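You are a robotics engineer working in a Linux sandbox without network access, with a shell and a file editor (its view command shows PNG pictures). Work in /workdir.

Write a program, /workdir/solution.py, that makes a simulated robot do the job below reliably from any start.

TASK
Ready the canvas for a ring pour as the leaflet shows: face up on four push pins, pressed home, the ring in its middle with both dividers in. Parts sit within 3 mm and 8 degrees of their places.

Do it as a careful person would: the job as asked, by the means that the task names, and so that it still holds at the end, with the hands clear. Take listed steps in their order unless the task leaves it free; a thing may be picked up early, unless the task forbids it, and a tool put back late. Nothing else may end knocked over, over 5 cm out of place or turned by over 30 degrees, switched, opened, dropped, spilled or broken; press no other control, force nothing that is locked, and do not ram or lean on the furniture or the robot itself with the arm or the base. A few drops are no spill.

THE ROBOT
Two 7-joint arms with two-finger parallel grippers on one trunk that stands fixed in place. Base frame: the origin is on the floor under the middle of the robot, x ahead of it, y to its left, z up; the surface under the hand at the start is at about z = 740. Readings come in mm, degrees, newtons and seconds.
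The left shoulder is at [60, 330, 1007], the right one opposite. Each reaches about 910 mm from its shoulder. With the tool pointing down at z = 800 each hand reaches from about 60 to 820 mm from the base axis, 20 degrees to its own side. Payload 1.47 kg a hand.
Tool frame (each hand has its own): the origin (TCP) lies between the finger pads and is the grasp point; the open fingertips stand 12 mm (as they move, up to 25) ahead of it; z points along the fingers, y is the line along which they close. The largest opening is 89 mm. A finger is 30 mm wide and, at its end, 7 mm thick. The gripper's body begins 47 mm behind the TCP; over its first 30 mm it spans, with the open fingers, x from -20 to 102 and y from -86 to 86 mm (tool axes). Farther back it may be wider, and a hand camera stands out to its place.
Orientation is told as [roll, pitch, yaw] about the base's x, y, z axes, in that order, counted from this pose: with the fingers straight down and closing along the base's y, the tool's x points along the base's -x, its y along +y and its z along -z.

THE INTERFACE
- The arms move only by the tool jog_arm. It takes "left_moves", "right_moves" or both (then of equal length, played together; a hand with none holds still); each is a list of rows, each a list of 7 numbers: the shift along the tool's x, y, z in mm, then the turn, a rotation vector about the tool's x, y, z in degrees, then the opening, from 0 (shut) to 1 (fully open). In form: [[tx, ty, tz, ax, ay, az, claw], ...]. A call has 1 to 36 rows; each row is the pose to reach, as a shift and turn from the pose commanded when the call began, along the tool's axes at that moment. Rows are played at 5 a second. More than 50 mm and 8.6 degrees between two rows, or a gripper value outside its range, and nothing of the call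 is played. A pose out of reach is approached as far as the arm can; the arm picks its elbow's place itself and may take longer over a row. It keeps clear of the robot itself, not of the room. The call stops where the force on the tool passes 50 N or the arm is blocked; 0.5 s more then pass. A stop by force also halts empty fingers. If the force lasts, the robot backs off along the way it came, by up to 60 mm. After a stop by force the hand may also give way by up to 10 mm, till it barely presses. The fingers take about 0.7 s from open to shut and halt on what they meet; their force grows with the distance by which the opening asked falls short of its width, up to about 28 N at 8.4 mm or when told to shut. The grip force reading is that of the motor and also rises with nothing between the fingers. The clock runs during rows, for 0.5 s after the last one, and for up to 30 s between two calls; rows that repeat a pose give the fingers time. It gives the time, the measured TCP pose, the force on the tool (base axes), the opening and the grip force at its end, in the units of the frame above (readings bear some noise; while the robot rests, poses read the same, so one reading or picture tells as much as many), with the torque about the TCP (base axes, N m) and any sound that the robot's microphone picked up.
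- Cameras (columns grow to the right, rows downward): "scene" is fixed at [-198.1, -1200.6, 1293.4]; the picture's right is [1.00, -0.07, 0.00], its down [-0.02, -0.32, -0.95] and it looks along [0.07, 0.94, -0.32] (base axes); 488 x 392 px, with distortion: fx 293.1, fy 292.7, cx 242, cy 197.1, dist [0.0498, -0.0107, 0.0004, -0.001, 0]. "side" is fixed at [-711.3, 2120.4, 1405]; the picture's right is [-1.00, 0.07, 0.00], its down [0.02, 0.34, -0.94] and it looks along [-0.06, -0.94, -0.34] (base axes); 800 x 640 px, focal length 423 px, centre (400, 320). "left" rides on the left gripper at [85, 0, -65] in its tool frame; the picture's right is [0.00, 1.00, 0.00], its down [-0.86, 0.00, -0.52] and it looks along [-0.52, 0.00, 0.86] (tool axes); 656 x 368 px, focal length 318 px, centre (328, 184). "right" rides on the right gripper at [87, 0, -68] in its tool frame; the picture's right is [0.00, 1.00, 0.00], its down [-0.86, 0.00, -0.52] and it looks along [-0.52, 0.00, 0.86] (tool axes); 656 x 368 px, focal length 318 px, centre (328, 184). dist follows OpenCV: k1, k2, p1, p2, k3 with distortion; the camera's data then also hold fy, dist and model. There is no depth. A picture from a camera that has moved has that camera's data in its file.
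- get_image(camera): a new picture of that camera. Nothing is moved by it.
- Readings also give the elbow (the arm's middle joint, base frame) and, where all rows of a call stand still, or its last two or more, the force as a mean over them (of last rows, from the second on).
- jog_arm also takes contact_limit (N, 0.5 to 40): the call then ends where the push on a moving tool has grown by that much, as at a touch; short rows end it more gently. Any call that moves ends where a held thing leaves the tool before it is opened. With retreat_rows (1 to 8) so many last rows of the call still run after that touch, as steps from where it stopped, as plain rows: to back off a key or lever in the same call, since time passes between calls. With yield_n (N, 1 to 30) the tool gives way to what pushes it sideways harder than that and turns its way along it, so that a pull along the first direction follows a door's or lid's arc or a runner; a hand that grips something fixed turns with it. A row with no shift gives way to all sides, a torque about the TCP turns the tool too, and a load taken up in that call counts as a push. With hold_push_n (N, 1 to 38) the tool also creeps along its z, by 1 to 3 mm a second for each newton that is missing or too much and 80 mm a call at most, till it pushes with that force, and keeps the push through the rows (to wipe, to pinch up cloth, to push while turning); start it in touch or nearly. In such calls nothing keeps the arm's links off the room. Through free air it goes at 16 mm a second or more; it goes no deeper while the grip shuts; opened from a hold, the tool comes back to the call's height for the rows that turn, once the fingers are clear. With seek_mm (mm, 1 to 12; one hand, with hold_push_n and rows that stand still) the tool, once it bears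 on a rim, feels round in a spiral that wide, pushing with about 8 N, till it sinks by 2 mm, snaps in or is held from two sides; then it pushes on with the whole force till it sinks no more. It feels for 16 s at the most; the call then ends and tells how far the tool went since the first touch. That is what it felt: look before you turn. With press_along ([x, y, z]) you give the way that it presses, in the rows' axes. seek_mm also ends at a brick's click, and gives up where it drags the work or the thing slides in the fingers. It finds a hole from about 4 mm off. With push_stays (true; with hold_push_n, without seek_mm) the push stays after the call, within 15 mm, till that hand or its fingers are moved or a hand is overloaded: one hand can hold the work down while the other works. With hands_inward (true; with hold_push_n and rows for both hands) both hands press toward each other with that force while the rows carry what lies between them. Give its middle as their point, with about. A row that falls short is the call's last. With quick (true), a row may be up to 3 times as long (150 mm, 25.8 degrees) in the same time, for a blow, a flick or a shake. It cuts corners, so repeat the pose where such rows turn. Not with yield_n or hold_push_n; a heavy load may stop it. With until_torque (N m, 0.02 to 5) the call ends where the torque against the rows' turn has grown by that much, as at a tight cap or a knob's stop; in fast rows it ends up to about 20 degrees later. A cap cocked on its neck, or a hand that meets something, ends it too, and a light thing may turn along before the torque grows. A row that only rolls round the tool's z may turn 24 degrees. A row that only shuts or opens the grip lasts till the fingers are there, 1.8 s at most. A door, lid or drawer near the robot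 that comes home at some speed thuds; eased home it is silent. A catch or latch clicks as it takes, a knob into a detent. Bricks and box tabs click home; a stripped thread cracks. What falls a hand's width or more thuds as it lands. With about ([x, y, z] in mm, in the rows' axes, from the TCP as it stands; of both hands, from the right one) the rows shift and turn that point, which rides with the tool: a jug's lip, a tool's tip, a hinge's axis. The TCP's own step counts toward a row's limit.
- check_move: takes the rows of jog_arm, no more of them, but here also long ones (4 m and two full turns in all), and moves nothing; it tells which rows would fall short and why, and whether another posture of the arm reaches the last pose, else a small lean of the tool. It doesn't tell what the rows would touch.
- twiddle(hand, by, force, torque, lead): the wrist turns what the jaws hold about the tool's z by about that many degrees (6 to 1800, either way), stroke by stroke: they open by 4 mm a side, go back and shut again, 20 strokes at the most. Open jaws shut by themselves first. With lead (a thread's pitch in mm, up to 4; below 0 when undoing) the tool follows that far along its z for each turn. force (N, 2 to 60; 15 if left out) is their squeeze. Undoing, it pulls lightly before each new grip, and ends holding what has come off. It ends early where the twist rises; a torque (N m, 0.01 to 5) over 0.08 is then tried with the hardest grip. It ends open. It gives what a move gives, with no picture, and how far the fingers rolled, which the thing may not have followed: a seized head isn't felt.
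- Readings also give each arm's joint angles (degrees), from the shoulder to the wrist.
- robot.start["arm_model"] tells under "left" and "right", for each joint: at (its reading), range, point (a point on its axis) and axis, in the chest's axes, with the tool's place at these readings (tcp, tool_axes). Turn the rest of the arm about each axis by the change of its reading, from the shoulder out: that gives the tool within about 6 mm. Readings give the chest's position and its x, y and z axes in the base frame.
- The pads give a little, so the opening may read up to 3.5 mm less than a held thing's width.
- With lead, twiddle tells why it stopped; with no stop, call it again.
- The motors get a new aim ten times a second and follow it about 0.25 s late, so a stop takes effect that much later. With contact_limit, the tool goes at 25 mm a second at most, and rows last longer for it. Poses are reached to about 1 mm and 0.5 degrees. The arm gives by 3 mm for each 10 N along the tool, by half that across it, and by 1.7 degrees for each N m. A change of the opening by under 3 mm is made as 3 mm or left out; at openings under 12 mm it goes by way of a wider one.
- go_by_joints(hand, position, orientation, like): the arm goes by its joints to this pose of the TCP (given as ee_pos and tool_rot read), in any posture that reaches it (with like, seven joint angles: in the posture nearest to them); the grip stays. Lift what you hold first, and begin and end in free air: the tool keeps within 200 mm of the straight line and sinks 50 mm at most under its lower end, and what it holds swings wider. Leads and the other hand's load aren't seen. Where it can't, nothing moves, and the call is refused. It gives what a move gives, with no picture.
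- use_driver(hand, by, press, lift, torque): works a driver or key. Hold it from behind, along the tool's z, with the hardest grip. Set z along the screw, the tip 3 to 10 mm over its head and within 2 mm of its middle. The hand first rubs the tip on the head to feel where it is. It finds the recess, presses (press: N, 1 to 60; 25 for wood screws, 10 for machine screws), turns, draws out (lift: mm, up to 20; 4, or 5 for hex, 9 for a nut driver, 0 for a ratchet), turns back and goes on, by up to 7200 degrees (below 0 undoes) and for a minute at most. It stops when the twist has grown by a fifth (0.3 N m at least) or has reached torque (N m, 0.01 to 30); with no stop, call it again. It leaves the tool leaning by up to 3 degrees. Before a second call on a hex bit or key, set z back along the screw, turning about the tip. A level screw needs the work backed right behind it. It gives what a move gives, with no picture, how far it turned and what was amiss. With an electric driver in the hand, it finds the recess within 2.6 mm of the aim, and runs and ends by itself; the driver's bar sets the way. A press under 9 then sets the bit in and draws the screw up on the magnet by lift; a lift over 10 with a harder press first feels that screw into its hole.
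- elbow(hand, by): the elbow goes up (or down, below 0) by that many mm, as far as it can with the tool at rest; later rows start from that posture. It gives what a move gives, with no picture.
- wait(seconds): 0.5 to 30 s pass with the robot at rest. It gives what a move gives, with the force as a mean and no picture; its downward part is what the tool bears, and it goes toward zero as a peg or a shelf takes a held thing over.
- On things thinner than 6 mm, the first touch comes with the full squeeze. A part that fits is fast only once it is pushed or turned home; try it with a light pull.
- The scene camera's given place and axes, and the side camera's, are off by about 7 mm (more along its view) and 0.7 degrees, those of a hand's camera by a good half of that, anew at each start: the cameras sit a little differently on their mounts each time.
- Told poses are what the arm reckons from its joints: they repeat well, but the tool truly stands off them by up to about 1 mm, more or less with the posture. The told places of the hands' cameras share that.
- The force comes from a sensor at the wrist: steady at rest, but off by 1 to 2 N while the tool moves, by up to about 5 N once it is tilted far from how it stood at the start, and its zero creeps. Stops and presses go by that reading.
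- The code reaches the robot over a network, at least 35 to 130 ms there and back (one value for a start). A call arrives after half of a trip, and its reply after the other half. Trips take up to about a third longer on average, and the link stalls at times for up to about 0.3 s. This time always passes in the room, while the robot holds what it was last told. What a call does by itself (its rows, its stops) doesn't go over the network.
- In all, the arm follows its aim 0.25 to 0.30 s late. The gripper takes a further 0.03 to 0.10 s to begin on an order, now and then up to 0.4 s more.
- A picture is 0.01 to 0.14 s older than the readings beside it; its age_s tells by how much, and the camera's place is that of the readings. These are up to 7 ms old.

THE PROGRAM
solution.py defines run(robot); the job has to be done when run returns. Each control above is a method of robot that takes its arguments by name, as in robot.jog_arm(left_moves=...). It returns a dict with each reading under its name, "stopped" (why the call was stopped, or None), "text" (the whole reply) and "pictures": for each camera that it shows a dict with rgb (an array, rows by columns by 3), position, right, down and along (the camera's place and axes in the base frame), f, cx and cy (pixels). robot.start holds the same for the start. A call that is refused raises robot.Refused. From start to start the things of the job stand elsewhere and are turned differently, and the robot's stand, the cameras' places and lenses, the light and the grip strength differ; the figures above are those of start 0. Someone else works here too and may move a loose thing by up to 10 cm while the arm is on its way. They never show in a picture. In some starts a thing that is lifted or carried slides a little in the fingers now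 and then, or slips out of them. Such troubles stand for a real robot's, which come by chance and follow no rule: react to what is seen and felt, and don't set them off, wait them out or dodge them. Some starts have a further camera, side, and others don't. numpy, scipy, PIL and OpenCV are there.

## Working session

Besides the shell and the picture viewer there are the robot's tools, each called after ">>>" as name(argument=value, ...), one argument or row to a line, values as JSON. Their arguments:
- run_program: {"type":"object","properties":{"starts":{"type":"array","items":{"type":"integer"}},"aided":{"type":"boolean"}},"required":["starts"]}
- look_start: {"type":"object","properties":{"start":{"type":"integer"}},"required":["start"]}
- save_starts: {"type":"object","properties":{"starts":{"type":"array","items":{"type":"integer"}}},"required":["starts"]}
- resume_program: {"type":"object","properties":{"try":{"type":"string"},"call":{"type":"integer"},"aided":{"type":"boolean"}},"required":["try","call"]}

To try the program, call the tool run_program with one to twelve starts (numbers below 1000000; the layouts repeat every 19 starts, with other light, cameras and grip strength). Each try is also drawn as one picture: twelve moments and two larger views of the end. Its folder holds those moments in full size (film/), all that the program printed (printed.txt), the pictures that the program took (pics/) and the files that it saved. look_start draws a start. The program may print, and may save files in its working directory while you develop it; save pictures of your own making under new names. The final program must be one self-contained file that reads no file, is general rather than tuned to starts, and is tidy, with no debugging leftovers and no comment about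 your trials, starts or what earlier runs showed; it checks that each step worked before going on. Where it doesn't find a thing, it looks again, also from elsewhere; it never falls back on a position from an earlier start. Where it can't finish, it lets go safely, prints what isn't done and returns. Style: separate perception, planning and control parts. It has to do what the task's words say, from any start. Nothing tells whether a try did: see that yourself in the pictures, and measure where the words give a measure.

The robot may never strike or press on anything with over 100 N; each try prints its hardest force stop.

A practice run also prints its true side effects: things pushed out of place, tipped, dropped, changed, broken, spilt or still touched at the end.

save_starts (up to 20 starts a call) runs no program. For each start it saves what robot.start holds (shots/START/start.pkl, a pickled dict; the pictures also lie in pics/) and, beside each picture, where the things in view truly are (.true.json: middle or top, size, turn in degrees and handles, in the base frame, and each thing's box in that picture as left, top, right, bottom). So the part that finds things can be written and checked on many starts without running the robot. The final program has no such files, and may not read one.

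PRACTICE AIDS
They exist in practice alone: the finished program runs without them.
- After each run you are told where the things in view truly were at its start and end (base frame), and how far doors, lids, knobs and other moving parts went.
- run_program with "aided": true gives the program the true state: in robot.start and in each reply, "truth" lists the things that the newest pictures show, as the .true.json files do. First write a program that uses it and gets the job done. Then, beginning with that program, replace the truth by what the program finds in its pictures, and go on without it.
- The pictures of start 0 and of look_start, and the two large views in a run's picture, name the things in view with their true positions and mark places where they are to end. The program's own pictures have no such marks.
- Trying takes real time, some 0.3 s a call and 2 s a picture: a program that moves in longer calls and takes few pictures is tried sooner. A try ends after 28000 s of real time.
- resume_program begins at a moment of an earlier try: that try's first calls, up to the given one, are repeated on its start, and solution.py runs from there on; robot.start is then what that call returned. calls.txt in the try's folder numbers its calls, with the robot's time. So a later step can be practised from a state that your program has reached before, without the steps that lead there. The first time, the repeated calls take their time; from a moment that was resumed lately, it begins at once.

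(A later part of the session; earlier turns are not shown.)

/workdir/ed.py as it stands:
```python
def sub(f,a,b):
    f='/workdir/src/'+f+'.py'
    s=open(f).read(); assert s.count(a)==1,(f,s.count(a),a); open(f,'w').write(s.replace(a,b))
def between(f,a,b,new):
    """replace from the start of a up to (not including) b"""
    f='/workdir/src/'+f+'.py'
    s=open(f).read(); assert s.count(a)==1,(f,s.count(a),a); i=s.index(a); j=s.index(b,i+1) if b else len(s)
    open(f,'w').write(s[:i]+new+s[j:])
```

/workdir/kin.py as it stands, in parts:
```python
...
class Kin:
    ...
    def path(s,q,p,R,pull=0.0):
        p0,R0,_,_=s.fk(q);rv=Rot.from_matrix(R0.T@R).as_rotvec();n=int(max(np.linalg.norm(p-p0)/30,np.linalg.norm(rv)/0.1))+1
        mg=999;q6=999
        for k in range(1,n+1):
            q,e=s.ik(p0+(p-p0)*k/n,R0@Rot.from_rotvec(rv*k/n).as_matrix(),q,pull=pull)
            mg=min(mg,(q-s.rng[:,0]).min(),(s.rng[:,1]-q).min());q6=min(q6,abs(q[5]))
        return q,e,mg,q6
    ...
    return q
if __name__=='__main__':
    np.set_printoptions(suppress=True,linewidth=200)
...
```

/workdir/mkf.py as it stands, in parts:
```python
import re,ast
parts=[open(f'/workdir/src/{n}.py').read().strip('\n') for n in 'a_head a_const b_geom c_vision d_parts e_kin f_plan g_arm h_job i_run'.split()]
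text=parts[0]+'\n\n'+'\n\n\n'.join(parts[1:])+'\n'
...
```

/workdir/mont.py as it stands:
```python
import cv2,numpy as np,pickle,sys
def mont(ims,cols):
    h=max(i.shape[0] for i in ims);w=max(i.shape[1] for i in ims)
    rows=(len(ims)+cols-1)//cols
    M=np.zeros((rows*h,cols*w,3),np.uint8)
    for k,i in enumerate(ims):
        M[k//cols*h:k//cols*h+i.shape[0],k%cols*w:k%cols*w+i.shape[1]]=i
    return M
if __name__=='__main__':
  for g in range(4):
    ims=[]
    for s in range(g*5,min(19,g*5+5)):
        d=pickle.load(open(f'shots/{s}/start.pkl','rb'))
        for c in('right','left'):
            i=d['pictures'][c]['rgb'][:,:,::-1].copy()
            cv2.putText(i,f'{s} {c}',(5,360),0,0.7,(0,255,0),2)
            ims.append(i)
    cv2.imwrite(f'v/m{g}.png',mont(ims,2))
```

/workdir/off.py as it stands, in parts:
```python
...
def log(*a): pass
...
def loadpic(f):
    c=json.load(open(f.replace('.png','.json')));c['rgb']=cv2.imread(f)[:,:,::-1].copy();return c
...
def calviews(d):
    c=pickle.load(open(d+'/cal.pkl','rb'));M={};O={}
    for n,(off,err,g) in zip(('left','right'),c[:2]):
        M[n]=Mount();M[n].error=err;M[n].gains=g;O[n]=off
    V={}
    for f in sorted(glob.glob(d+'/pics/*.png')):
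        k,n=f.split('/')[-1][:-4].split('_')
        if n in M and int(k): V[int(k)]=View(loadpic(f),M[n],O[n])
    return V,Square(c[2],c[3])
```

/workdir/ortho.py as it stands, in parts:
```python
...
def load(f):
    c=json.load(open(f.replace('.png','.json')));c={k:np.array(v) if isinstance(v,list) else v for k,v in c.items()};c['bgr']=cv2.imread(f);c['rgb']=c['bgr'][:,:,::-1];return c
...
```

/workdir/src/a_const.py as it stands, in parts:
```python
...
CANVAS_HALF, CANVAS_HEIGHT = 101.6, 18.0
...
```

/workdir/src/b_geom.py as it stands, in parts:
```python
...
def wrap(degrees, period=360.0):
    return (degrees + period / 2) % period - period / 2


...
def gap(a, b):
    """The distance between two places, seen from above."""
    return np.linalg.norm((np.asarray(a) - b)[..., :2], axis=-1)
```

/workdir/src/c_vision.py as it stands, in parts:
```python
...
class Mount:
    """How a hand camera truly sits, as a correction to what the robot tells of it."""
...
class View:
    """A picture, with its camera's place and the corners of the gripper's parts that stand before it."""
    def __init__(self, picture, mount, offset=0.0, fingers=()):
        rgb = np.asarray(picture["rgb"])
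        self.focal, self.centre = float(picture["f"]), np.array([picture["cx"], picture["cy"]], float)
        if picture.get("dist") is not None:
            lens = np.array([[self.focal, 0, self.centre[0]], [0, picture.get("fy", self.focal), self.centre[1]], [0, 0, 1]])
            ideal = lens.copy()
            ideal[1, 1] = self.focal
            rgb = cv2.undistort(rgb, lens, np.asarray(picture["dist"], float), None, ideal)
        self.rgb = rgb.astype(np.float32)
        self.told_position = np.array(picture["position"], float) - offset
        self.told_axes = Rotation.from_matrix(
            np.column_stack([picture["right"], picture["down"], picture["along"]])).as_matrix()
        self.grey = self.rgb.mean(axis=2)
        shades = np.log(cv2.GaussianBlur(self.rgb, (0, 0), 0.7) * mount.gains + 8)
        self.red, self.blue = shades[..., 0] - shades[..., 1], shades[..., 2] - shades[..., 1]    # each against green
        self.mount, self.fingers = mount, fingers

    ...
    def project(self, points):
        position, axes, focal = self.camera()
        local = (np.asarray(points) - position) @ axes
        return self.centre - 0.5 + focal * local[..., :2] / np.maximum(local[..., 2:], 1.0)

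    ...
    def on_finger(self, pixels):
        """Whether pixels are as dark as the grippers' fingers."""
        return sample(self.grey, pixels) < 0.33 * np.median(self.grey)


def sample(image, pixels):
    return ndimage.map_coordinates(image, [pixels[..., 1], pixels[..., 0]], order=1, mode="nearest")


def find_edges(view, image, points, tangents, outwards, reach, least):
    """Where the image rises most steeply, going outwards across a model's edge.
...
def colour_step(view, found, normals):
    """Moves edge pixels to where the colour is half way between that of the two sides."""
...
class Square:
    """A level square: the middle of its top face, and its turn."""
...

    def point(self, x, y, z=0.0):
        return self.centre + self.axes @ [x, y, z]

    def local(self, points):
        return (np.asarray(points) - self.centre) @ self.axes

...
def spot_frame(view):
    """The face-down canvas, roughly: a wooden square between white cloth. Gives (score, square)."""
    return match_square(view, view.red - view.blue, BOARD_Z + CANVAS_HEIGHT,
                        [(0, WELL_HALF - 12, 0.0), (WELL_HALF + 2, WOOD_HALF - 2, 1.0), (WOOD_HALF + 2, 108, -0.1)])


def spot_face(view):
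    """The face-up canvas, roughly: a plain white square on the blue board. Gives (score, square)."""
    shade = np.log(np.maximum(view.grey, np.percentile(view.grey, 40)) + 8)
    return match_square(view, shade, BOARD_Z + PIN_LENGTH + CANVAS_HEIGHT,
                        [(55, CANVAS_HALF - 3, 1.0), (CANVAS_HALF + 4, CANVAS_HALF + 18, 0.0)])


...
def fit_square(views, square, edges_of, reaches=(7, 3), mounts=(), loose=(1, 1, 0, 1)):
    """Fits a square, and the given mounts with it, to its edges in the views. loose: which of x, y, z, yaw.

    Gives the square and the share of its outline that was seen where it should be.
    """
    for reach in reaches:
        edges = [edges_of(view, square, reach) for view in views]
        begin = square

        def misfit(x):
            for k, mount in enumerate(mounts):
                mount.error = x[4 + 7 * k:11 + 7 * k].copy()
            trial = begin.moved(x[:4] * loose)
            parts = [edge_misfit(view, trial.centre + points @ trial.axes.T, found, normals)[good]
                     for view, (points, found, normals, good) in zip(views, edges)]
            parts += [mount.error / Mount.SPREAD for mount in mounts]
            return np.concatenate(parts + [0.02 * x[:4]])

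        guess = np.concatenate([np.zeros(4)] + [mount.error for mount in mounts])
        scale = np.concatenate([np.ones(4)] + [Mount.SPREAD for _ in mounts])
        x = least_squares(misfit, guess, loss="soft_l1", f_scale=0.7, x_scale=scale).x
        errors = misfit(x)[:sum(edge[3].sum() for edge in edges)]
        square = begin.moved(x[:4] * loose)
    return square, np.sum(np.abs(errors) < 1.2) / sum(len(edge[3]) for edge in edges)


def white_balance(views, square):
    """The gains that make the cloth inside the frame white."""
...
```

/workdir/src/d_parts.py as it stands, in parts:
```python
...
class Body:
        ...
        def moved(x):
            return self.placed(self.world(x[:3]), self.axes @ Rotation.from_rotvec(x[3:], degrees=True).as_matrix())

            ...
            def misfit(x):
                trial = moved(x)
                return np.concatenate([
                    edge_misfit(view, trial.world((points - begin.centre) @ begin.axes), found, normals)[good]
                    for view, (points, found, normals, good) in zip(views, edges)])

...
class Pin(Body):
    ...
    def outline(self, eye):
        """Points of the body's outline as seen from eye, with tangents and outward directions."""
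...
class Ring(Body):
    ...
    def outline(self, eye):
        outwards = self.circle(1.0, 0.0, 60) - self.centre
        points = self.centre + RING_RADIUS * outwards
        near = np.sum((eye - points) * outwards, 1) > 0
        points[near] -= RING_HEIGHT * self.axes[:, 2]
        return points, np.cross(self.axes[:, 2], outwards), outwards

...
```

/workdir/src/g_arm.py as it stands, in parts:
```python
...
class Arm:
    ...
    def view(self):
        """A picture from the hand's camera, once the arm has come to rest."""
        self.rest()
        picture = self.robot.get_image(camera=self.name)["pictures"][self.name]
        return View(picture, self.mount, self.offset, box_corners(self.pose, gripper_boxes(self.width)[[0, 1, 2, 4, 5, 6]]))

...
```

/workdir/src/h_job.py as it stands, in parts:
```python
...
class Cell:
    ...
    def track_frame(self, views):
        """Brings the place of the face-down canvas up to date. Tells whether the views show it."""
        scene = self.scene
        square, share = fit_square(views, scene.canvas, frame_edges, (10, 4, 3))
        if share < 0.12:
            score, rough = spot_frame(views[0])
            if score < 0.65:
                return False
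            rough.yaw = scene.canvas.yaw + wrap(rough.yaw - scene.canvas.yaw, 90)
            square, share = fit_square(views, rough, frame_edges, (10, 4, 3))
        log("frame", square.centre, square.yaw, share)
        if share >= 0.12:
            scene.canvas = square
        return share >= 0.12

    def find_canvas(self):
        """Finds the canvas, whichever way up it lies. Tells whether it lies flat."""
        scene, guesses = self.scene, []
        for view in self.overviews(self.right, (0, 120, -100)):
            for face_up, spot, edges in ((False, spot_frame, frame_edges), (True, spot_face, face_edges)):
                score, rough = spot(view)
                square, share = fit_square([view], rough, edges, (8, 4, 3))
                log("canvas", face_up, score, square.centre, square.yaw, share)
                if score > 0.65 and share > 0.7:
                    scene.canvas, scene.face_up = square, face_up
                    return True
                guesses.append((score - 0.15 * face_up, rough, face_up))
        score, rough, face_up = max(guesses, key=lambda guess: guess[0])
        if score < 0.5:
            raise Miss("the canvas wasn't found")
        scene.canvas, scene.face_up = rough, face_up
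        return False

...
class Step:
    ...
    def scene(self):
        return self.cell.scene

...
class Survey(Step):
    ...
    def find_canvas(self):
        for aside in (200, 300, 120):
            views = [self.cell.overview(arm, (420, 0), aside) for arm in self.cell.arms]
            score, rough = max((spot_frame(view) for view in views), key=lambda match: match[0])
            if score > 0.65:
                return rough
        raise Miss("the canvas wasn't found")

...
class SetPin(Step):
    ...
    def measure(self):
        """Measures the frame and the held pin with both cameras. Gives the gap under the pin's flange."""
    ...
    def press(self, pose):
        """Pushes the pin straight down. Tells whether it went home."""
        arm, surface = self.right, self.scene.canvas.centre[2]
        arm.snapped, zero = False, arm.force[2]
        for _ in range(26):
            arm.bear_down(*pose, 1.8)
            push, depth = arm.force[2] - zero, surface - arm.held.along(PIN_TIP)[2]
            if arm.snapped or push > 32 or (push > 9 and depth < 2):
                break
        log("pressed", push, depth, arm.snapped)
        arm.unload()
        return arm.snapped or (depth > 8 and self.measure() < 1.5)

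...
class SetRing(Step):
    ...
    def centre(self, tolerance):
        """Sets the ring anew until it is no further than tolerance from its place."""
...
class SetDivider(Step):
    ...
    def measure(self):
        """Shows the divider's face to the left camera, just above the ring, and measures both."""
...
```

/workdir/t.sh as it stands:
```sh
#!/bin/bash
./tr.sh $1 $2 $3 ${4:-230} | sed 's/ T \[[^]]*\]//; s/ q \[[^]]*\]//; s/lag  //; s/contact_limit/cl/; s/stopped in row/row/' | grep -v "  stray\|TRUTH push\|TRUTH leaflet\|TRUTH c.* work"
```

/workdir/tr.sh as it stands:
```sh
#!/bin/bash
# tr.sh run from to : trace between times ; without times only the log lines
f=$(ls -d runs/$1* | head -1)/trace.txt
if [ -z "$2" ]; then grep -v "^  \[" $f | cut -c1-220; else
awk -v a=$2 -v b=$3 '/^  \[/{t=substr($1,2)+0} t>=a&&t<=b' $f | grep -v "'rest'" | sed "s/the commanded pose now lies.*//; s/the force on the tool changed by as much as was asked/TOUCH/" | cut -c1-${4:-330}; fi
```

View /workdir/v/a.png

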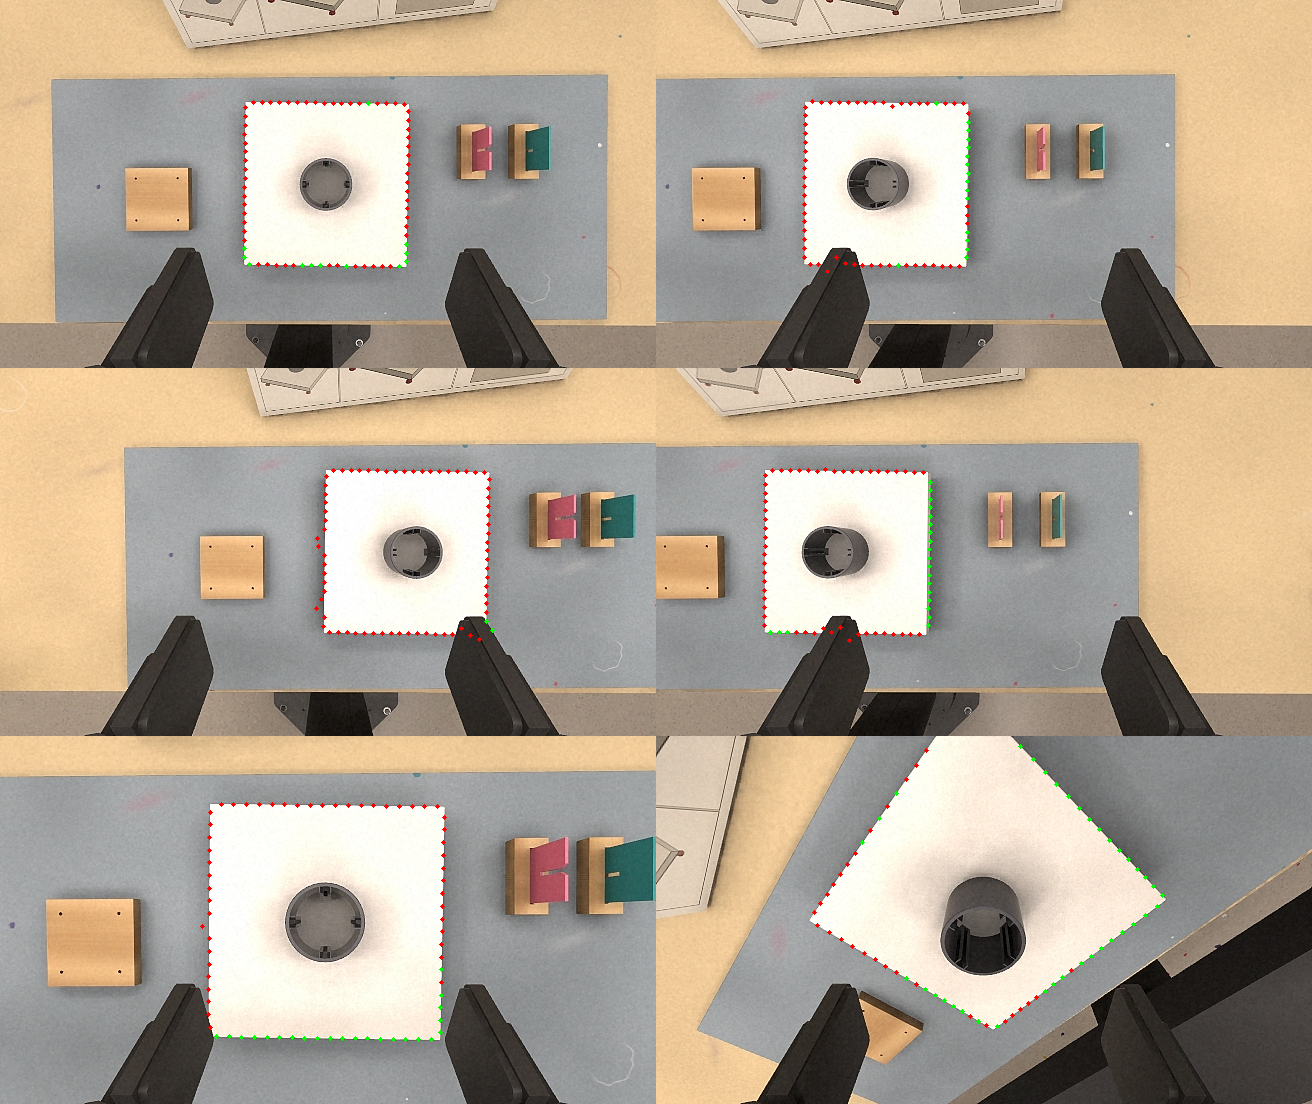

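```bash
cd /workdir && nproc && cat > t22.py <<'E'
from off import *
from multiprocessing import Pool
def mk(v,clip):
    g=v.mount.gains
    a=cv2.GaussianBlur(v.rgb,(0,0),0.7)*g
    if clip: a=np.minimum(a,255*g.min())
    sh=np.log(a+8);v.red=sh[...,0]-sh[...,1];v.blue=sh[...,2]-sh[...,1]
def edges(k,thr):
    def f(view,square,reach):
        points, tangents, outwards = square.outline(CANVAS_HALF)
        near=np.sum((view.position - points) * outwards, 1) > 0
        points[near, 2] -= CANVAS_HEIGHT
        blueness = view.blue - view.red
        found, normals, good = find_edges(view, blueness-k*np.log(view.grey+8), points, tangents, outwards, reach, 0.025)
        found = colour_step(view, found, normals)
        good &= (sample(blueness, found + 4 * normals) > thr) & ~view.on_finger(found - 3 * normals)
        return square.local(points), found, normals, good
    return f
def job(d):
    try:
        fs=sorted(glob.glob(d+'/pics/*_right.png'),key=lambda f:int(f.split('/')[-1].split('_')[0]))
        if os.path.exists(d+'/cal.pkl'):
            c=pickle.load(open(d+'/cal.pkl','rb'));off,err,g=c[1];m=Mount();m.error=err;m.gains=g
        else:
            m=Mount();vs=[View(loadpic(f),m) for f in fs[1:7]]
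            sq=spot_frame(vs[0])[1];sq,sh=fit_square(vs[1:],sq,frame_edges,(9,4,3),[m],(1,1,1,1));m.gains=white_balance(vs[1:],sq);off=np.array([0,0,sq.centre[2]-764])
        vs=[View(loadpic(f),m,off) for f in fs[-2:]]
        sc,sq=spot_face(vs[0])
        if sc<0.6: return d+' none'
        out=d[5:]+' sc %.2f'%sc; ref=None
        for clip,k,thr in ((0,0,.1),(1,0,.1),(1,.15,.1),(1,.3,.1),(1,.15,.05)):
            for v in vs: mk(v,clip)
            s,sh=fit_square(vs,sq,edges(k,thr),(8,4,3)); ref=ref or s
            out+=' | %.2f %.1f'%(sh,gap(s.centre,ref.centre))
        pts=sq.outline(125)[0]-[0,0,40]
        out+=' board %.2f canvas %.2f'%(np.median(sample(vs[0].blue-vs[0].red,vs[0].project(pts))),np.median(sample(vs[0].blue-vs[0].red,vs[0].project(sq.outline(90)[0]))))
        return out
    except Exception as e: return d+' '+repr(e)
if __name__=='__main__':
    ds=sorted(glob.glob('runs/03[45]_*')+glob.glob('runs/022_*'))
    with Pool(4) as p:
        for r in p.imap(job,ds): print(r)
E
OMP_NUM_THREADS=1 python t22.py
```

```text
2
022_start27 sc 0.97 | 0.93 0.0 | 0.93 0.0 | 0.93 0.0 | 0.93 0.0 | 0.93 0.0 board 0.21 canvas 0.07
022_start28 sc 0.96 | 0.90 0.0 | 0.90 0.0 | 0.90 0.0 | 0.90 0.1 | 0.91 0.1 board 0.21 canvas 0.07
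022_start29 sc 0.97 | 0.94 0.0 | 0.94 0.0 | 0.94 0.0 | 0.94 0.0 | 0.94 0.0 board 0.23 canvas 0.06
022_start30 sc 0.96 | 0.94 0.0 | 0.94 0.0 | 0.94 0.0 | 0.94 0.0 | 0.94 0.0 board 0.21 canvas 0.07
022_start31 sc 0.98 | 0.95 0.0 | 0.95 0.0 | 0.95 0.0 | 0.95 0.0 | 0.96 0.0 board 0.23 canvas 0.06
022_start32 sc 0.98 | 0.93 0.0 | 0.93 0.0 | 0.93 0.0 | 0.93 0.0 | 0.93 0.0 board 0.23 canvas 0.06
022_start33 sc 0.98 | 0.94 0.0 | 0.94 0.0 | 0.94 0.0 | 0.94 0.0 | 0.94 0.0 board 0.22 canvas 0.06
022_start34 sc 0.97 | 0.92 0.0 | 0.92 0.0 | 0.92 0.0 | 0.92 0.0 | 0.92 0.0 board 0.22 canvas 0.06
022_start35 sc 0.98 | 0.94 0.0 | 0.94 0.0 | 0.94 0.0 | 0.94 0.0 | 0.94 0.0 board 0.22 canvas 0.06
022_start36 sc 0.97 | 0.95 0.0 | 0.95 0.0 | 0.95 0.0 | 0.95 0.0 | 0.95 0.0 board 0.23 canvas 0.06
022_start37 sc 0.98 | 0.90 0.0 | 0.90 0.0 | 0.90 0.0 | 0.90 0.0 | 0.91 0.0 board 0.22 canvas 0.07
022_start38 sc 0.98 | 0.94 0.0 | 0.94 0.0 | 0.94 0.0 | 0.94 0.0 | 0.94 0.0 board 0.23 canvas 0.06
034_start51 sc 0.97 | 0.94 0.0 | 0.94 0.0 | 0.94 0.0 | 0.94 0.0 | 0.95 0.0 board 0.23 canvas 0.06
runs/034_start52 none
034_start53 sc 0.95 | 0.94 0.0 | 0.94 0.0 | 0.94 0.0 | 0.94 0.0 | 0.96 0.0 board 0.23 canvas 0.06
034_start54 sc 0.97 | 0.94 0.0 | 0.94 0.0 | 0.94 0.0 | 0.94 0.0 | 0.95 0.0 board 0.23 canvas 0.06
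034_start55 sc 0.97 | 0.94 0.0 | 0.94 0.0 | 0.94 0.0 | 0.94 0.0 | 0.95 0.0 board 0.22 canvas 0.06
034_start56 sc 0.83 | 0.64 0.0 | 0.64 0.0 | 0.64 0.0 | 0.64 0.0 | 0.64 0.0 board 0.09 canvas 0.06
034_start57 sc 0.98 | 0.94 0.0 | 0.94 0.0 | 0.94 0.0 | 0.94 0.0 | 0.94 0.0 board 0.21 canvas 0.00
034_start58 sc 0.98 | 0.94 0.0 | 0.94 0.0 | 0.94 0.0 | 0.94 0.0 | 0.94 0.0 board 0.22 canvas 0.05
034_start59 sc 0.98 | 0.94 0.0 | 0.94 0.0 | 0.94 0.0 | 0.94 0.0 | 0.95 0.0 board 0.22 canvas 0.06
034_start60 sc 0.98 | 0.94 0.0 | 0.94 0.0 | 0.94 0.1 | 0.94 0.1 | 0.94 0.1 board 0.21 canvas 0.06
034_start61 sc 0.97 | 0.88 0.0 | 0.93 0.0 | 0.93 0.0 | 0.93 0.0 | 0.93 0.0 board 0.21 canvas 0.06
034_start62 sc 0.97 | 0.94 0.0 | 0.94 0.0 | 0.94 0.1 | 0.94 0.1 | 0.94 0.1 board 0.22 canvas 0.06
035_start63 sc 0.97 | 0.97 0.0 | 0.97 0.0 | 0.97 0.1 | 0.97 0.1 | 0.97 0.1 board 0.22 canvas 0.06
035_start64 sc 0.98 | 0.94 0.0 | 0.96 0.0 | 0.96 0.0 | 0.96 0.0 | 0.96 0.0 board 0.22 canvas 0.03
035_start65 sc 0.98 | 0.44 0.0 | 0.44 0.0 | 0.44 0.2 | 0.44 0.2 | 0.44 0.2 board 0.22 canvas 0.06
035_start66 sc 0.97 | 0.94 0.0 | 0.94 0.0 | 0.94 0.0 | 0.94 0.0 | 0.94 0.0 board 0.22 canvas 0.07
035_start67 sc 0.98 | 0.93 0.0 | 0.93 0.0 | 0.93 0.0 | 0.93 0.0 | 0.93 0.0 board 0.22 canvas 0.06
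035_start68 sc 0.97 | 0.91 0.0 | 0.91 0.0 | 0.92 0.0 | 0.92 0.0 | 0.92 0.0 board 0.23 canvas 0.06
035_start69 sc 0.98 | 0.94 0.0 | 0.94 0.0 | 0.94 0.0 | 0.94 0.0 | 0.95 0.0 board 0.22 canvas 0.06
035_start70 sc 0.98 | 0.97 0.0 | 0.97 0.0 | 0.97 0.1 | 0.97 0.1 | 0.97 0.1 board 0.21 canvas 0.06
035_start71 sc 0.98 | 0.40 0.0 | 0.94 0.4 | 0.94 0.4 | 0.94 0.4 | 0.94 0.4 board 0.21 canvas 0.00
035_start72 sc 0.97 | 0.93 0.0 | 0.93 0.0 | 0.93 0.0 | 0.93 0.0 | 0.95 0.0 board 0.22 canvas 0.06
035_start73 sc 0.99 | 0.94 0.0 | 0.94 0.0 | 0.94 0.0 | 0.94 0.0 | 0.94 0.0 board 0.21 canvas 0.06
035_start74 sc 0.99 | 0.94 0.0 | 0.94 0.0 | 0.94 0.0 | 0.94 0.0 | 0.94 0.0 board 0.22 canvas 0.07
```

```bash
cd /workdir && python - <<'E'
from ed import *
sub('c_vision','''        shades = np.log(cv2.GaussianBlur(self.rgb, (0, 0), 0.7) * mount.gains + 8)
''','''        balanced = cv2.GaussianBlur(self.rgb, (0, 0), 0.7) * mount.gains
        shades = np.log(np.minimum(balanced, 255 * mount.gains.min()) + 8)    # what is overexposed stays white
''')
E
for r in $(ls runs | cut -c1-3 | sort -u); do python sm.py $r 2>/dev/null | grep -o "[0-9]* \*Ring [^|]*" | sed "s/^/$r /"; done; ./t.sh 034_start56 720 830 170 | grep -v "TRUTH [pt]" | head -70
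```

```text
017 1011 *Ring [-127,-193,769] y59 t0 
017 901 *Ring [-101,-253,769] y95 t0
017 906 *Ring [-143,-207,769] y-178 t0 
017 960 *Ring [-105,-152,769] y178 t0 
017 1208 *Ring [-26,-168,769] y-152 t0 
017 738 *Ring [-101,-145,769] y162 t0 
023 812 *Ring [-126,-232,769] y-13 t0 
023 882 *Ring [-28,-84,809] y32 t0 
023 946 *Ring [-120,-209,769] y-172 t0 
023 999 *Ring [-120,-208,769] y-173 t0 
023 764 *Ring [-7,-9,809] y180 t0 
023 850 *Ring [-12,-326,769] y-51 t0 
023 900 *Ring [-27,-217,769] y-53 t0 
023 772 *Ring [-60,-224,769] y-119 t0 
034 864 *Ring [-104,-298,769] y-120 t0 
034 920 *Ring [-101,-291,769] y-121 t0 
034 746 *Ring [144,-198,769] y-22 t180 
034 801 *Ring [98,-135,769] y-13 t180 
034 825 *Ring [-133,-221,769] y59 t0 
  [722.3] r n19  at [569.5, -208.7, 885.6] [0.3, 25.0, 90.2] F [-0.1, 0.3, 0.0] w 88.9 0.1 
ring [ 570.15 -239.54  792.  ] 0.93 35.5
ring error [ 103.93 -349.57    5.95] 35.16160466372625
  [725.2] r n4  at [569.5, -209.4, 951.6] [0.3, 24.9, 90.3] F [-0.3, 0.4, 0.0] w 88.9 0.0 
  [731.5] r n28  at [570.3, -237.7, 951.2] [-0.1, 0.1, -135.0] F [0.1, 0.2, 0.2] w 88.9 0.0 
  [732.9] r n4  at [570.9, -237.8, 850.4] [-0.1, 0.1, -135.0] F [-0.1, 0.0, 0.5] w 88.9 0.2 
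last look 0.8561902642250061 [ 0.63  0.62 -0.55]
  [735.1] r n2  at [570.0, -239.0, 834.0] [-0.1, 0.1, -135.1] F [-0.2, 0.2, 0.3] w 73.5 0.0 
  [735.9] r n1  at [569.9, -238.9, 827.5] [0.3, -0.2, -134.5] F [0.0, 0.1, 0.1] w 73.5 0.0 
  [739.1] r n13 {'cl': 4.0} at [570.2, -239.1, 789.6] [0.3, -0.2, -134.6] F [-0.1, 0.1, 0.2] w 73.5 0.0
  [740.9] r n4  at [570.1, -239.1, 789.9] [0.3, -0.2, -134.5] F [-0.5, 0.3, 0.6] w 57.0 28.1 
carry 1 814.0356831802981 68.08569444074021
  [743.0] r n7  at [569.7, -239.4, 858.5] [0.3, -0.2, -134.6] F [-0.3, 0.3, -0.1] w 57.0 27.5 
CHAOS Ring right [526.5, -94.7, 857.9] [0.3, -0.2, -149.1]
  [746.0] r n27  at [526.5, -94.7, 857.9] [0.3, -0.2, -149.1] F [-0.1, 0.3, 0.6] w 65.1 0.1 
MISS what the right hand held has slipped out
   TRUTH clock movement [670.0, -70.0, 580.0] -86.0 0 [556.0, 604.0]
   TRUTH clock jig [776.0, 90.0, 588.0] -90.0 0 [556.0, 619.0]
   TRUTH white poured tile [640.0, -80.0, 443.0] -4.0 0 [436.0, 451.0]
   TRUTH green poured tile [640.0, -160.0, 443.0] 177.0 0 [436.0, 451.0]
  [751.1] l n6  at [380.0, 519.8, 1060.4] [-0.3, 9.6, 180.0] F [-0.2, -0.5, -0.3] w 25.5 0.1 
  [752.5] l n4  at [380.0, 519.8, 1060.4] [-0.3, 9.6, 180.0] F [-0.2, -0.5, -0.2] w 25.5 0.0 
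  [754.3] r n6  at [526.5, -94.8, 858.0] [0.3, -0.2, -149.0] F [-0.1, 0.0, 0.3] w 65.1 0.0 
  [755.7] r n4  at [526.4, -94.8, 858.0] [0.3, -0.2, -149.0] F [0.0, 0.0, 0.1] w 65.1 0.1 
  [757.2] r n4  at [525.9, -95.1, 903.8] [0.3, -0.1, -149.0] F [0.0, 0.5, 0.4] w 65.1 0.0 
  [758.4] r n3  at [526.4, -95.0, 951.6] [0.3, -0.1, -149.0] F [-0.2, 0.2, 0.3] w 65.1 0.0 
  [760.8] r n9  at [432.3, 90.4, 1076.3] [0.1, 30.8, -179.6] F [0.0, 0.1, 0.4] w 88.9 0.2 
canvas False 0.3787193298339844 [198.94 108.67 764.  ] -0.3548253928983216 0.09722222222222222
canvas True 0.9862850904464722 [464.   109.34 786.05] 0.29614441477353287 1.0
  [764.1] r n6  at [433.0, -80.2, 1076.3] [-0.1, 31.0, 180.0] F [-0.1, 0.2, 0.2] w 88.9 0.0 
spot ring 0.016280781 0.0 [549.4  128.74 832.05]
spot ring 0.629809 0.6730777931745615 [608.22 -89.55 791.92]
  [768.0] r n9  at [578.2, -89.5, 885.0] [0.0, 24.8, -180.0] F [-0.1, 0.3, 0.3] w 88.9 0.1 
  [773.6] r n19  at [608.0, -89.7, 903.5] [0.0, 9.9, 90.1] F [0.0, 0.2, 0.2] w 88.9 0.0 
ring [608.3  -89.01 792.08] 0.82 -22.5
ring error [ 143.27 -199.1     5.95] -22.796144414773533
  [776.5] r n3  at [607.7, -90.4, 951.2] [-0.1, 9.8, 90.2] F [-0.2, 0.1, 0.3] w 88.9 0.1 
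  [782.7] r n28  at [607.7, -89.0, 950.8] [1.9, -3.4, -122.5] F [-0.6, 0.2, 0.0] w 88.9 0.0 
  [787.5] r n21  at [608.2, -88.8, 951.0] [-0.1, -0.1, -30.1] F [0.0, -0.1, 0.5] w 88.9 0.2 
  [788.9] r n4  at [607.5, -88.6, 860.3] [-0.2, 0.0, -30.1] F [-0.3, 0.0, 0.4] w 88.9 0.1 
last look 0.8853808045387268 [-0.54  0.95 -0.54]
  [791.1] r n2  at [608.8, -88.3, 844.6] [0.3, 0.2, -29.6] F [0.0, 0.3, 0.7] w 64.0 0.2 
  [792.0] r n1  at [607.9, -88.3, 836.6] [-0.1, -0.1, -30.2] F [-0.1, 0.2, 0.4] w 64.0 0.1 
  [795.2] r n13 {'cl': 4.0} at [607.6, -89.2, 800.4] [-0.1, -0.1, -30.1] F [-0.1, 0.0, 0.2] w 64.0 0.0 lag
  [796.8] r n4  at [607.5, -89.2, 800.3] [-0.1, -0.1, -30.1] F [0.0, 0.1, 0.5] w 57.0 28.7 
carry 1 794.05 48.097894967938714
  [798.5] r n5  at [608.1, -89.6, 848.8] [-0.3, 0.2, -30.2] F [-0.1, 0.3, 0.0] w 57.0 27.4 
CHAOS Ring right [523.3, 26.8, 849.2] [-0.3, 0.1, -16.8]
  [801.1] r n18  at [523.3, 26.8, 849.2] [-0.3, 0.1, -16.8] F [0.2, -0.1, 0.9] w 65.1 0.1 
MISS what the right hand held has slipped out
   TRUTH clock movement [670.0, -70.0, 580.0] -86.0 0 [556.0, 604.0]
   TRUTH clock jig [776.0, 90.0, 588.0] -90.0 0 [556.0, 619.0]
   TRUTH white poured tile [640.0, -80.0, 443.0] -4.0 0 [436.0, 451.0]
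  [806.2] l n6  at [380.0, 519.8, 1060.4] [-0.3, 9.6, 180.0] F [-0.1, -0.5, -0.7] w 25.5 0.1 
  [807.6] l n4  at [380.0, 519.8, 1060.4] [-0.3, 9.6, 180.0] F [0.0, -0.5, -0.6] w 25.5 0.0 
  [809.5] r n6  at [523.0, 28.2, 849.1] [-0.2, 0.2, -16.8] F [-0.1, 0.0, 0.6] w 65.1 0.1 
  [810.9] r n4  at [523.0, 28.2, 849.1] [-0.2, 0.1, -16.8] F [-0.4, 0.1, 0.5] w 65.1 0.2 
  [812.5] r n4  at [522.6, 27.8, 894.2] [-0.2, 0.1, -16.8] F [0.1, 0.3, 0.6] w 65.1 0.0 
  [813.7] r n3  at [522.7, 27.9, 950.5] [-0.2, 0.1, -16.8] F [-0.4, 0.2, 0.0] w 65.1 0.1 
  [819.9] r n28  at [439.2, 85.2, 1064.0] [7.8, 27.4, -163.2] F [0.0, 0.2, 0.6] w 88.9 0.1 
  [821.8] r n6  at [431.1, 90.7, 1075.1] [0.0, 31.1, -179.7] F [-0.1, 0.4, 0.4] w 88.9 0.2 
canvas False 0.3822422921657562 [199.17 110.31 764.  ] -0.2269075038796471 0.05555555555555555
canvas True 0.9865823984146118 [463.98 109.52 786.05] 0.2809327347961051 0.9861111111111112
  [825.0] r n6  at [431.9, -79.4, 1074.2] [-0.1, 31.1, -179.7] F [0.3, 0.5, 0.4] w 88.9 0.1 
spot ring 0.016899865 0.0 [549.38 130.92 832.05]
spot ring 0.48464358 0.2525813743197165 [559.11 -20.69 792.01]
  [827.9] r n5  at [432.4, -199.2, 1074.5] [-0.1, 31.1, -179.7] F [-0.1, 0.4, 0.8] w 88.9 0.0 
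spot ring 0.014082945 0.0 [549.38 100.92 832.05]
spot ring 0.5182264 0.7546598306839603 [563.52 -25.72 791.86]
```

```bash
cd /workdir && ./t.sh 034_start52 135 465 175 | grep -v "TRUTH [cwgt]\|TRUTH pour\|TRUTH pink\|^block" | grep -v "^  \[.* n[0-9]*  at" | head -120
```

```text
carry 1 772.9 27.63116004393953
CHAOS Pin left [403.6, 16.8, 800.3] [1.4, 2.2, 120.6]
MISS what the left hand held has slipped out
   TRUTH primed canvas [479.0, -128.0, 755.0] -89.0 0 [746.0, 764.0]
frame [477.7  -67.51 764.  ] 0.920418042914553 0.3055555555555556
spots [array([393.86, 190.79, 755.45]), array([322.35, 147.7 , 755.45]), array([394.68,  30.73, 773.45]), array([501.97, 141.49, 755.45])]
pin [314.86 143.9  755.49] [-0.91 -0.41  0.11] 0.8
passing grip 30.0 0.0
last look 0.9228354096412659 [0.33 0.16 0.31]
  [187.5] l n8 {'cl': 4.0} at [306.7, 140.3, 772.4] [-0.2, -0.4, 24.3] F [-0.4, 0.0, 0.1] w 29.5 0.0 lag 
carry 1 772.9 27.592841276445597
held left [-10.45  -0.4   17.2 ] [ 0.99  0.03 -0.1 ] change [-1.43 -0.48 -0.48] [-16.56  -1.18   3.63] 0.65
depth 13.0 44.51421750660813
  [218.8] r n6 {'cl': 4.0} at [476.5, -90.4, 848.4] [-1.9, -44.0, 89.8] F [-0.3, 0.8, 0.5] w 31.9 0.0 
frame [476.98 -74.55 764.  ] 1.3229936095369483 0.125
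held right [ 0.39  0.54 33.42] [-0.01 -0.01  1.  ] change [0.32 0.35 1.  ] [ 0.68 -0.26  0.09] 0.85
tip off [0.23 0.16 2.97]
pressed 23.5 25.425542084470976 False
frame [476.85 -64.56 764.  ] 0.8483418685277218 0.2013888888888889
held right [ 1.32  0.18 26.33] [ 0.05 -0.05  1.  ] change [ 0.92 -0.37 -7.09] [2.66 2.97 4.43] 0.92
CHECKPOINT 2 273.2
  [280.4] r n0 {'unwind': array([-27., -30.,  -4., 132.,   3.,  69., -32.])} at [380.3, -506.5, 1060.8] [0.0, 9.9, -179.8] F [0.0, 0.8, 0.1] w 32.4 0.1 q
  [287.1] l n0 {'unwind': array([ 30., -27.,   9., 134., -20.,  49.,  49.])} at [429.6, 95.7, 1074.5] [-0.3, 31.1, -179.9] F [0.1, -0.3, 0.1] w 88.8 0.0 q
frame [477.05 -62.06 764.  ] 1.5244633252730586 0.3333333333333333
spots [array([568.7 ,  -7.94, 773.45]), array([393.71, 189.67, 755.45]), array([501.62, 141.36, 755.45]), array([395.31,  30.84, 773.45])]
pin [393.7   19.35 755.04] [ 0.14 -0.99  0.08] 0.81
  [310.6] l n19 {'cl': 2.0} at [386.5, 28.6, 788.3] [0.3, 0.1, 165.3] F [-0.1, 0.0, 0.4] w 0.0 22.8 stoppe
  [313.3] l n10 {'hold_push_n': 3.0} at [352.8, 38.0, 782.4] [0.3, 0.1, 165.3] F [-0.1, 0.0, 0.0] w 0.0 23.4 
pin [390.05  18.83 755.23] [ 0.12 -0.99  0.09] 0.81
  [337.2] l n19 {'cl': 2.0} at [384.2, 30.5, 784.9] [-0.2, -0.1, 164.1] F [-0.2, -0.1, 0.0] w 0.0 22.5 sto
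  [339.9] l n10 {'hold_push_n': 3.0} at [350.4, 39.2, 782.7] [-0.2, -0.1, 164.1] F [0.0, 0.0, 0.1] w 0.0 22.3 
pin [379.37  20.85 756.16] [-0.21 -0.97  0.11] 0.82
  [364.1] l n19 {'cl': 2.0} at [376.3, 32.8, 784.6] [0.0, 0.1, 164.2] F [-0.4, 0.0, 0.5] w 0.0 22.7 stop
  [366.9] l n11 {'hold_push_n': 3.0} at [342.7, 42.7, 783.0] [0.0, 0.1, 164.1] F [-0.1, -0.2, -0.1] w 0.0 22.5 
pin [366.97  24.21 756.33] [-0.28 -0.95  0.12] 0.83
shifting grip 42.05 32.05 4.1 [15.94 15.75 -2.03]
last look 0.9267520308494568 [0.14 0.42 0.03]
  [391.6] l n8 {'cl': 4.0} at [357.6, 32.5, 774.1] [-0.4, 0.0, 163.6] F [-0.1, -0.2, -0.1] w 42.4 0.1 
  [400.5] l n7 {'cl': 3.0} at [457.2, -70.5, 791.6] [0.2, 45.5, -174.7] F [-0.4, -0.9, 1.0] w 31.9 27.7 lag 
frame [479.67 -79.49 764.  ] 1.8046392033848286 0.2361111111111111
pin [456.69 -68.2  758.41] [0.94 0.34 0.05] 0.82
MISS there is no room to grip a pin
   TRUTH primed canvas [482.0, -129.0, 755.0] -89.0 0 [746.0, 764.0]
  [431.9] l n0 {'unwind': array([ 30., -27.,   9., 134., -20.,  49.,  49.])} at [429.3, 94.9, 1073.9] [0.0, 31.2, 179.9] F [0.3, -0.7, -0.4] w 88.8 0.1 q 
frame [480.59 -79.46 764.  ] 1.2240643542872647 0.3472222222222222
spots [array([393.74, 189.5 , 755.45]), array([448.34, -73.11, 756.95]), array([501.08, 140.88, 755.45])]
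frame [479.71 -71.98 764.  ] 1.6571056241111815 0.2638888888888889
pin [457.02 -68.04 758.68] [0.94 0.34 0.06] 0.83
passing grip 30.0 0.0
last look 0.9028275609016418 [-0.35 -0.13  0.31]
  [457.6] l n8 {'cl': 4.0} at [466.2, -64.7, 788.5] [-0.3, 0.2, -160.1] F [0.1, 0.0, 0.4] w 29.5 0.1 sto
MISS a finger came down on something
   TRUTH primed canvas [482.0, -129.0, 755.0] -89.0 0 [746.0, 764.0]
```

```bash
cd /workdir && python - <<'E'
from ed import *
sub('c_vision','''        errors = misfit(x)[:sum(edge[3].sum() for edge in edges)]
        square = begin.moved(x[:4] * loose)
    return square, np.sum(np.abs(errors) < 1.2) / sum(len(edge[3]) for edge in edges)
''','''        seen = np.concatenate([edge[3] for edge in edges])
        seen[seen] = np.abs(misfit(x)[:seen.sum()]) < 1.2
        square = begin.moved(x[:4] * loose)
    return square, seen.reshape(2 * len(views), 2, -1).mean(axis=(0, 2)).min()
''')
sub('c_vision','''    Gives the square and the share of its outline that was seen where it should be.
''','''    Gives the square and the share that was seen where it should be, of the worse pair of opposite sides.
''')
E
grep -h "^pressed" runs/03[34]_*/trace.txt runs/02[23]_*/trace.txt | grep -v True | head -20; grep -h "^pressed" runs/034_*/trace.txt | wc -l
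grep -h "^frame" runs/022_*/trace.txt | awk '{print int($NF*10)/10}' | sort -n | uniq -c
cat > t23.py <<'E'
from off import *
import re
for d in ('runs/034_start59','runs/034_start52','runs/034_start58'):
    V,sq=calviews(d); ks=sorted(V)
    out=[]
    for k in ks[12:50]:
        s,sh=fit_square([V[k]],sq,frame_edges,(10,4,3))
        out.append('%d:%.2f'%(k,sh))
    print(d,' '.join(out))
E
python t23.py
```

```text
pressed 23.5 25.425542084470976 False
pressed 10.2 -1.3464889010344905 False
pressed 33.800000000000004 16.455844361984646 False
pressed 33.9 16.41664437501902 False
pressed 33.2 17.39095856143672 False
45
      6 0.2
     17 0.3
     28 0.4
     15 0.5
      9 0.7
     37 0.8
     12 0.9
runs/034_start59 66:0.78 71:0.75 77:0.78 81:0.00 85:0.00 91:0.00 106:0.39 108:0.50 123:0.25 125:0.47 158:0.75 161:0.25 164:0.06 170:0.06 193:0.78 196:0.39 201:0.17 206:0.17 221:0.28 223:0.47 237:0.25 239:0.58 269:0.72 272:0.44 275:0.22 282:0.06 295:0.19 297:0.44 310:0.47 312:0.33 341:0.69 344:0.25 347:0.28 353:0.17 368:0.44 371:0.69 376:0.72 390:0.36
runs/034_start52 64:0.78 69:0.81 76:0.81 79:0.19 83:0.06 89:0.06 110:0.03 114:0.00 119:0.00 125:0.00 140:0.08 142:0.03 156:0.00 158:0.03 193:0.00 195:0.00 209:0.03 213:0.00 216:0.03 227:0.00 231:0.03 242:0.00 245:0.00 256:0.00 259:0.00 265:0.00 280:0.00 283:0.00 297:0.00 300:0.00 304:0.00 309:0.00 324:0.00 327:0.00 331:0.00 336:0.00 351:0.00 354:0.00
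runs/034_start58 63:0.75 68:0.81 75:0.81 79:0.19 84:0.11 92:0.00 109:0.72 112:0.72 118:0.75 134:0.36 136:0.50 150:0.22 152:0.53 184:0.75 188:0.00 192:0.00 198:0.00 211:0.31 213:0.47 227:0.25 229:0.61 262:0.75 267:0.03 271:0.19 277:0.06 295:0.75 298:0.50 302:0.14 307:0.36 322:0.69 325:0.72 330:0.64 349:0.75 352:0.67 355:0.69 361:0.69 374:0.28 376:0.44
```

```bash
cd /workdir && grep -l "^pressed 33" runs/0[23]*/trace.txt; grep -h -A6 "^pressed 33" runs/0[23]*/trace.txt | grep "^held\|^pressed" | cut -c1-150; python - <<'E'
from ed import *
between('h_job','''        scene = self.scene
        square, share = fit_square(views, scene.canvas, frame_edges, (10, 4, 3))''','''    def find_canvas(self):
        """Finds the canvas, whichever''','''        old = self.scene.canvas
        square, share = fit_square(views, old, frame_edges, (10, 4, 3))
        if share < 0.3:
            score, rough = spot_frame(views[0])
            if score > 0.65:
                square, share = fit_square(views, rough.turned_like(old), frame_edges, (10, 4, 3))
        log("frame", square.centre, square.yaw, share)
        if share > 0.15:
            self.scene.canvas = square
        return share > 0.15

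''')
sub('c_vision','''    def point(self, x, y, z=0.0):''','''    def turned_like(self, other):
        """The same square, with its turn counted from the side that is nearest to the other's."""
        return Square(self.centre, other.yaw + wrap(self.yaw - other.yaw, 90))

    def point(self, x, y, z=0.0):''')
sub('h_job','''        return arm.snapped or (depth > 8 and self.measure() < 1.5)''','''        return arm.snapped or (depth > 8 and -3.0 < self.measure() < 1.5)''')
E
grep -n "scene.canvas, scene.face_up\|canvas.yaw" src/*.py | cut -c1-190
```

```text
runs/023_start41/trace.txt
runs/023_start46/trace.txt
pressed 33.800000000000004 16.455844361984646 False
pressed 33.9 16.41664437501902 False
held right [-0.77  0.33 26.12] [0.01 0.04 1.  ] change [-0.77  0.33 -6.09] [-2.03  0.83 11.06] 0.81
pressed 33.2 17.39095856143672 False
held right [-2.35 -0.12 26.24] [-0.01 -0.01  1.  ] change [-0.9  -0.14 -6.81] [  0.89  -0.53 -21.34] 0.86
src/d_parts.py:373:    top, yaws = ring.centre + (DIVIDER_TOP - RING_HEIGHT) * EZ, canvas.yaw + DIVIDER_TURNS[name] + np.arange(-15, 15.1, 0.5)
src/d_parts.py:392:        self.board = Square(block.point(0, -BLOCK_ON_BOARD, -BLOCK_HEIGHT), canvas.yaw)
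src/d_parts.py:393:        self.home = Square(at_height(canvas.centre, BOARD_Z), canvas.yaw)
src/d_parts.py:411:        yaw = self.canvas.yaw + DIVIDER_TURNS[name]
src/d_parts.py:418:        log("ring error", self.canvas.local(self.ring.centre), wrap(bearing(self.ring.axes[:, 0]) - self.canvas.yaw, 90))
src/d_parts.py:420:                and abs(wrap(bearing(self.ring.axes[:, 0]) - self.canvas.yaw, 90)) < 2.5 * tolerance)
src/f_plan.py:179:                  tool_axes(canvas.yaw + 180)), opening, width, 0.3 * abs(along) + 0.2 * (48 - opening))
src/f_plan.py:286:            place, axes = scene.canvas.point(x, y), pinching_axes(EZ, heading(scene.canvas.yaw + yaw))
src/h_job.py:67:                    scene.canvas, scene.face_up = square, face_up
src/h_job.py:73:        scene.canvas, scene.face_up = rough, face_up
src/h_job.py:101:        log("face", canvas.centre, canvas.yaw, share)
src/h_job.py:258:        pickle.dump([(a.offset,a.mount.error,a.mount.gains) for a in cell.arms]+[canvas.centre,canvas.yaw],open('cal.pkl','wb')) # DEBUG
src/h_job.py:564:            astray = gap(canvas.centre, place.centre) + 0.55 * abs(wrap(canvas.yaw - place.yaw, 90))
src/h_job.py:568:            way = heading(bearing(back) + wrap(canvas.yaw - bearing(back), 90))
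src/h_job.py:628:        nearest = bearing(ring.axes[:, 0]) + wrap(canvas.yaw - bearing(ring.axes[:, 0]), 90)
src/z_trace.py:32:    pickle.dump([(a.offset,a.mount.error,a.mount.gains) for a in cell.arms]+[cell.scene.canvas.centre,cell.scene.canvas.yaw],open('cal.pkl','wb'))
```

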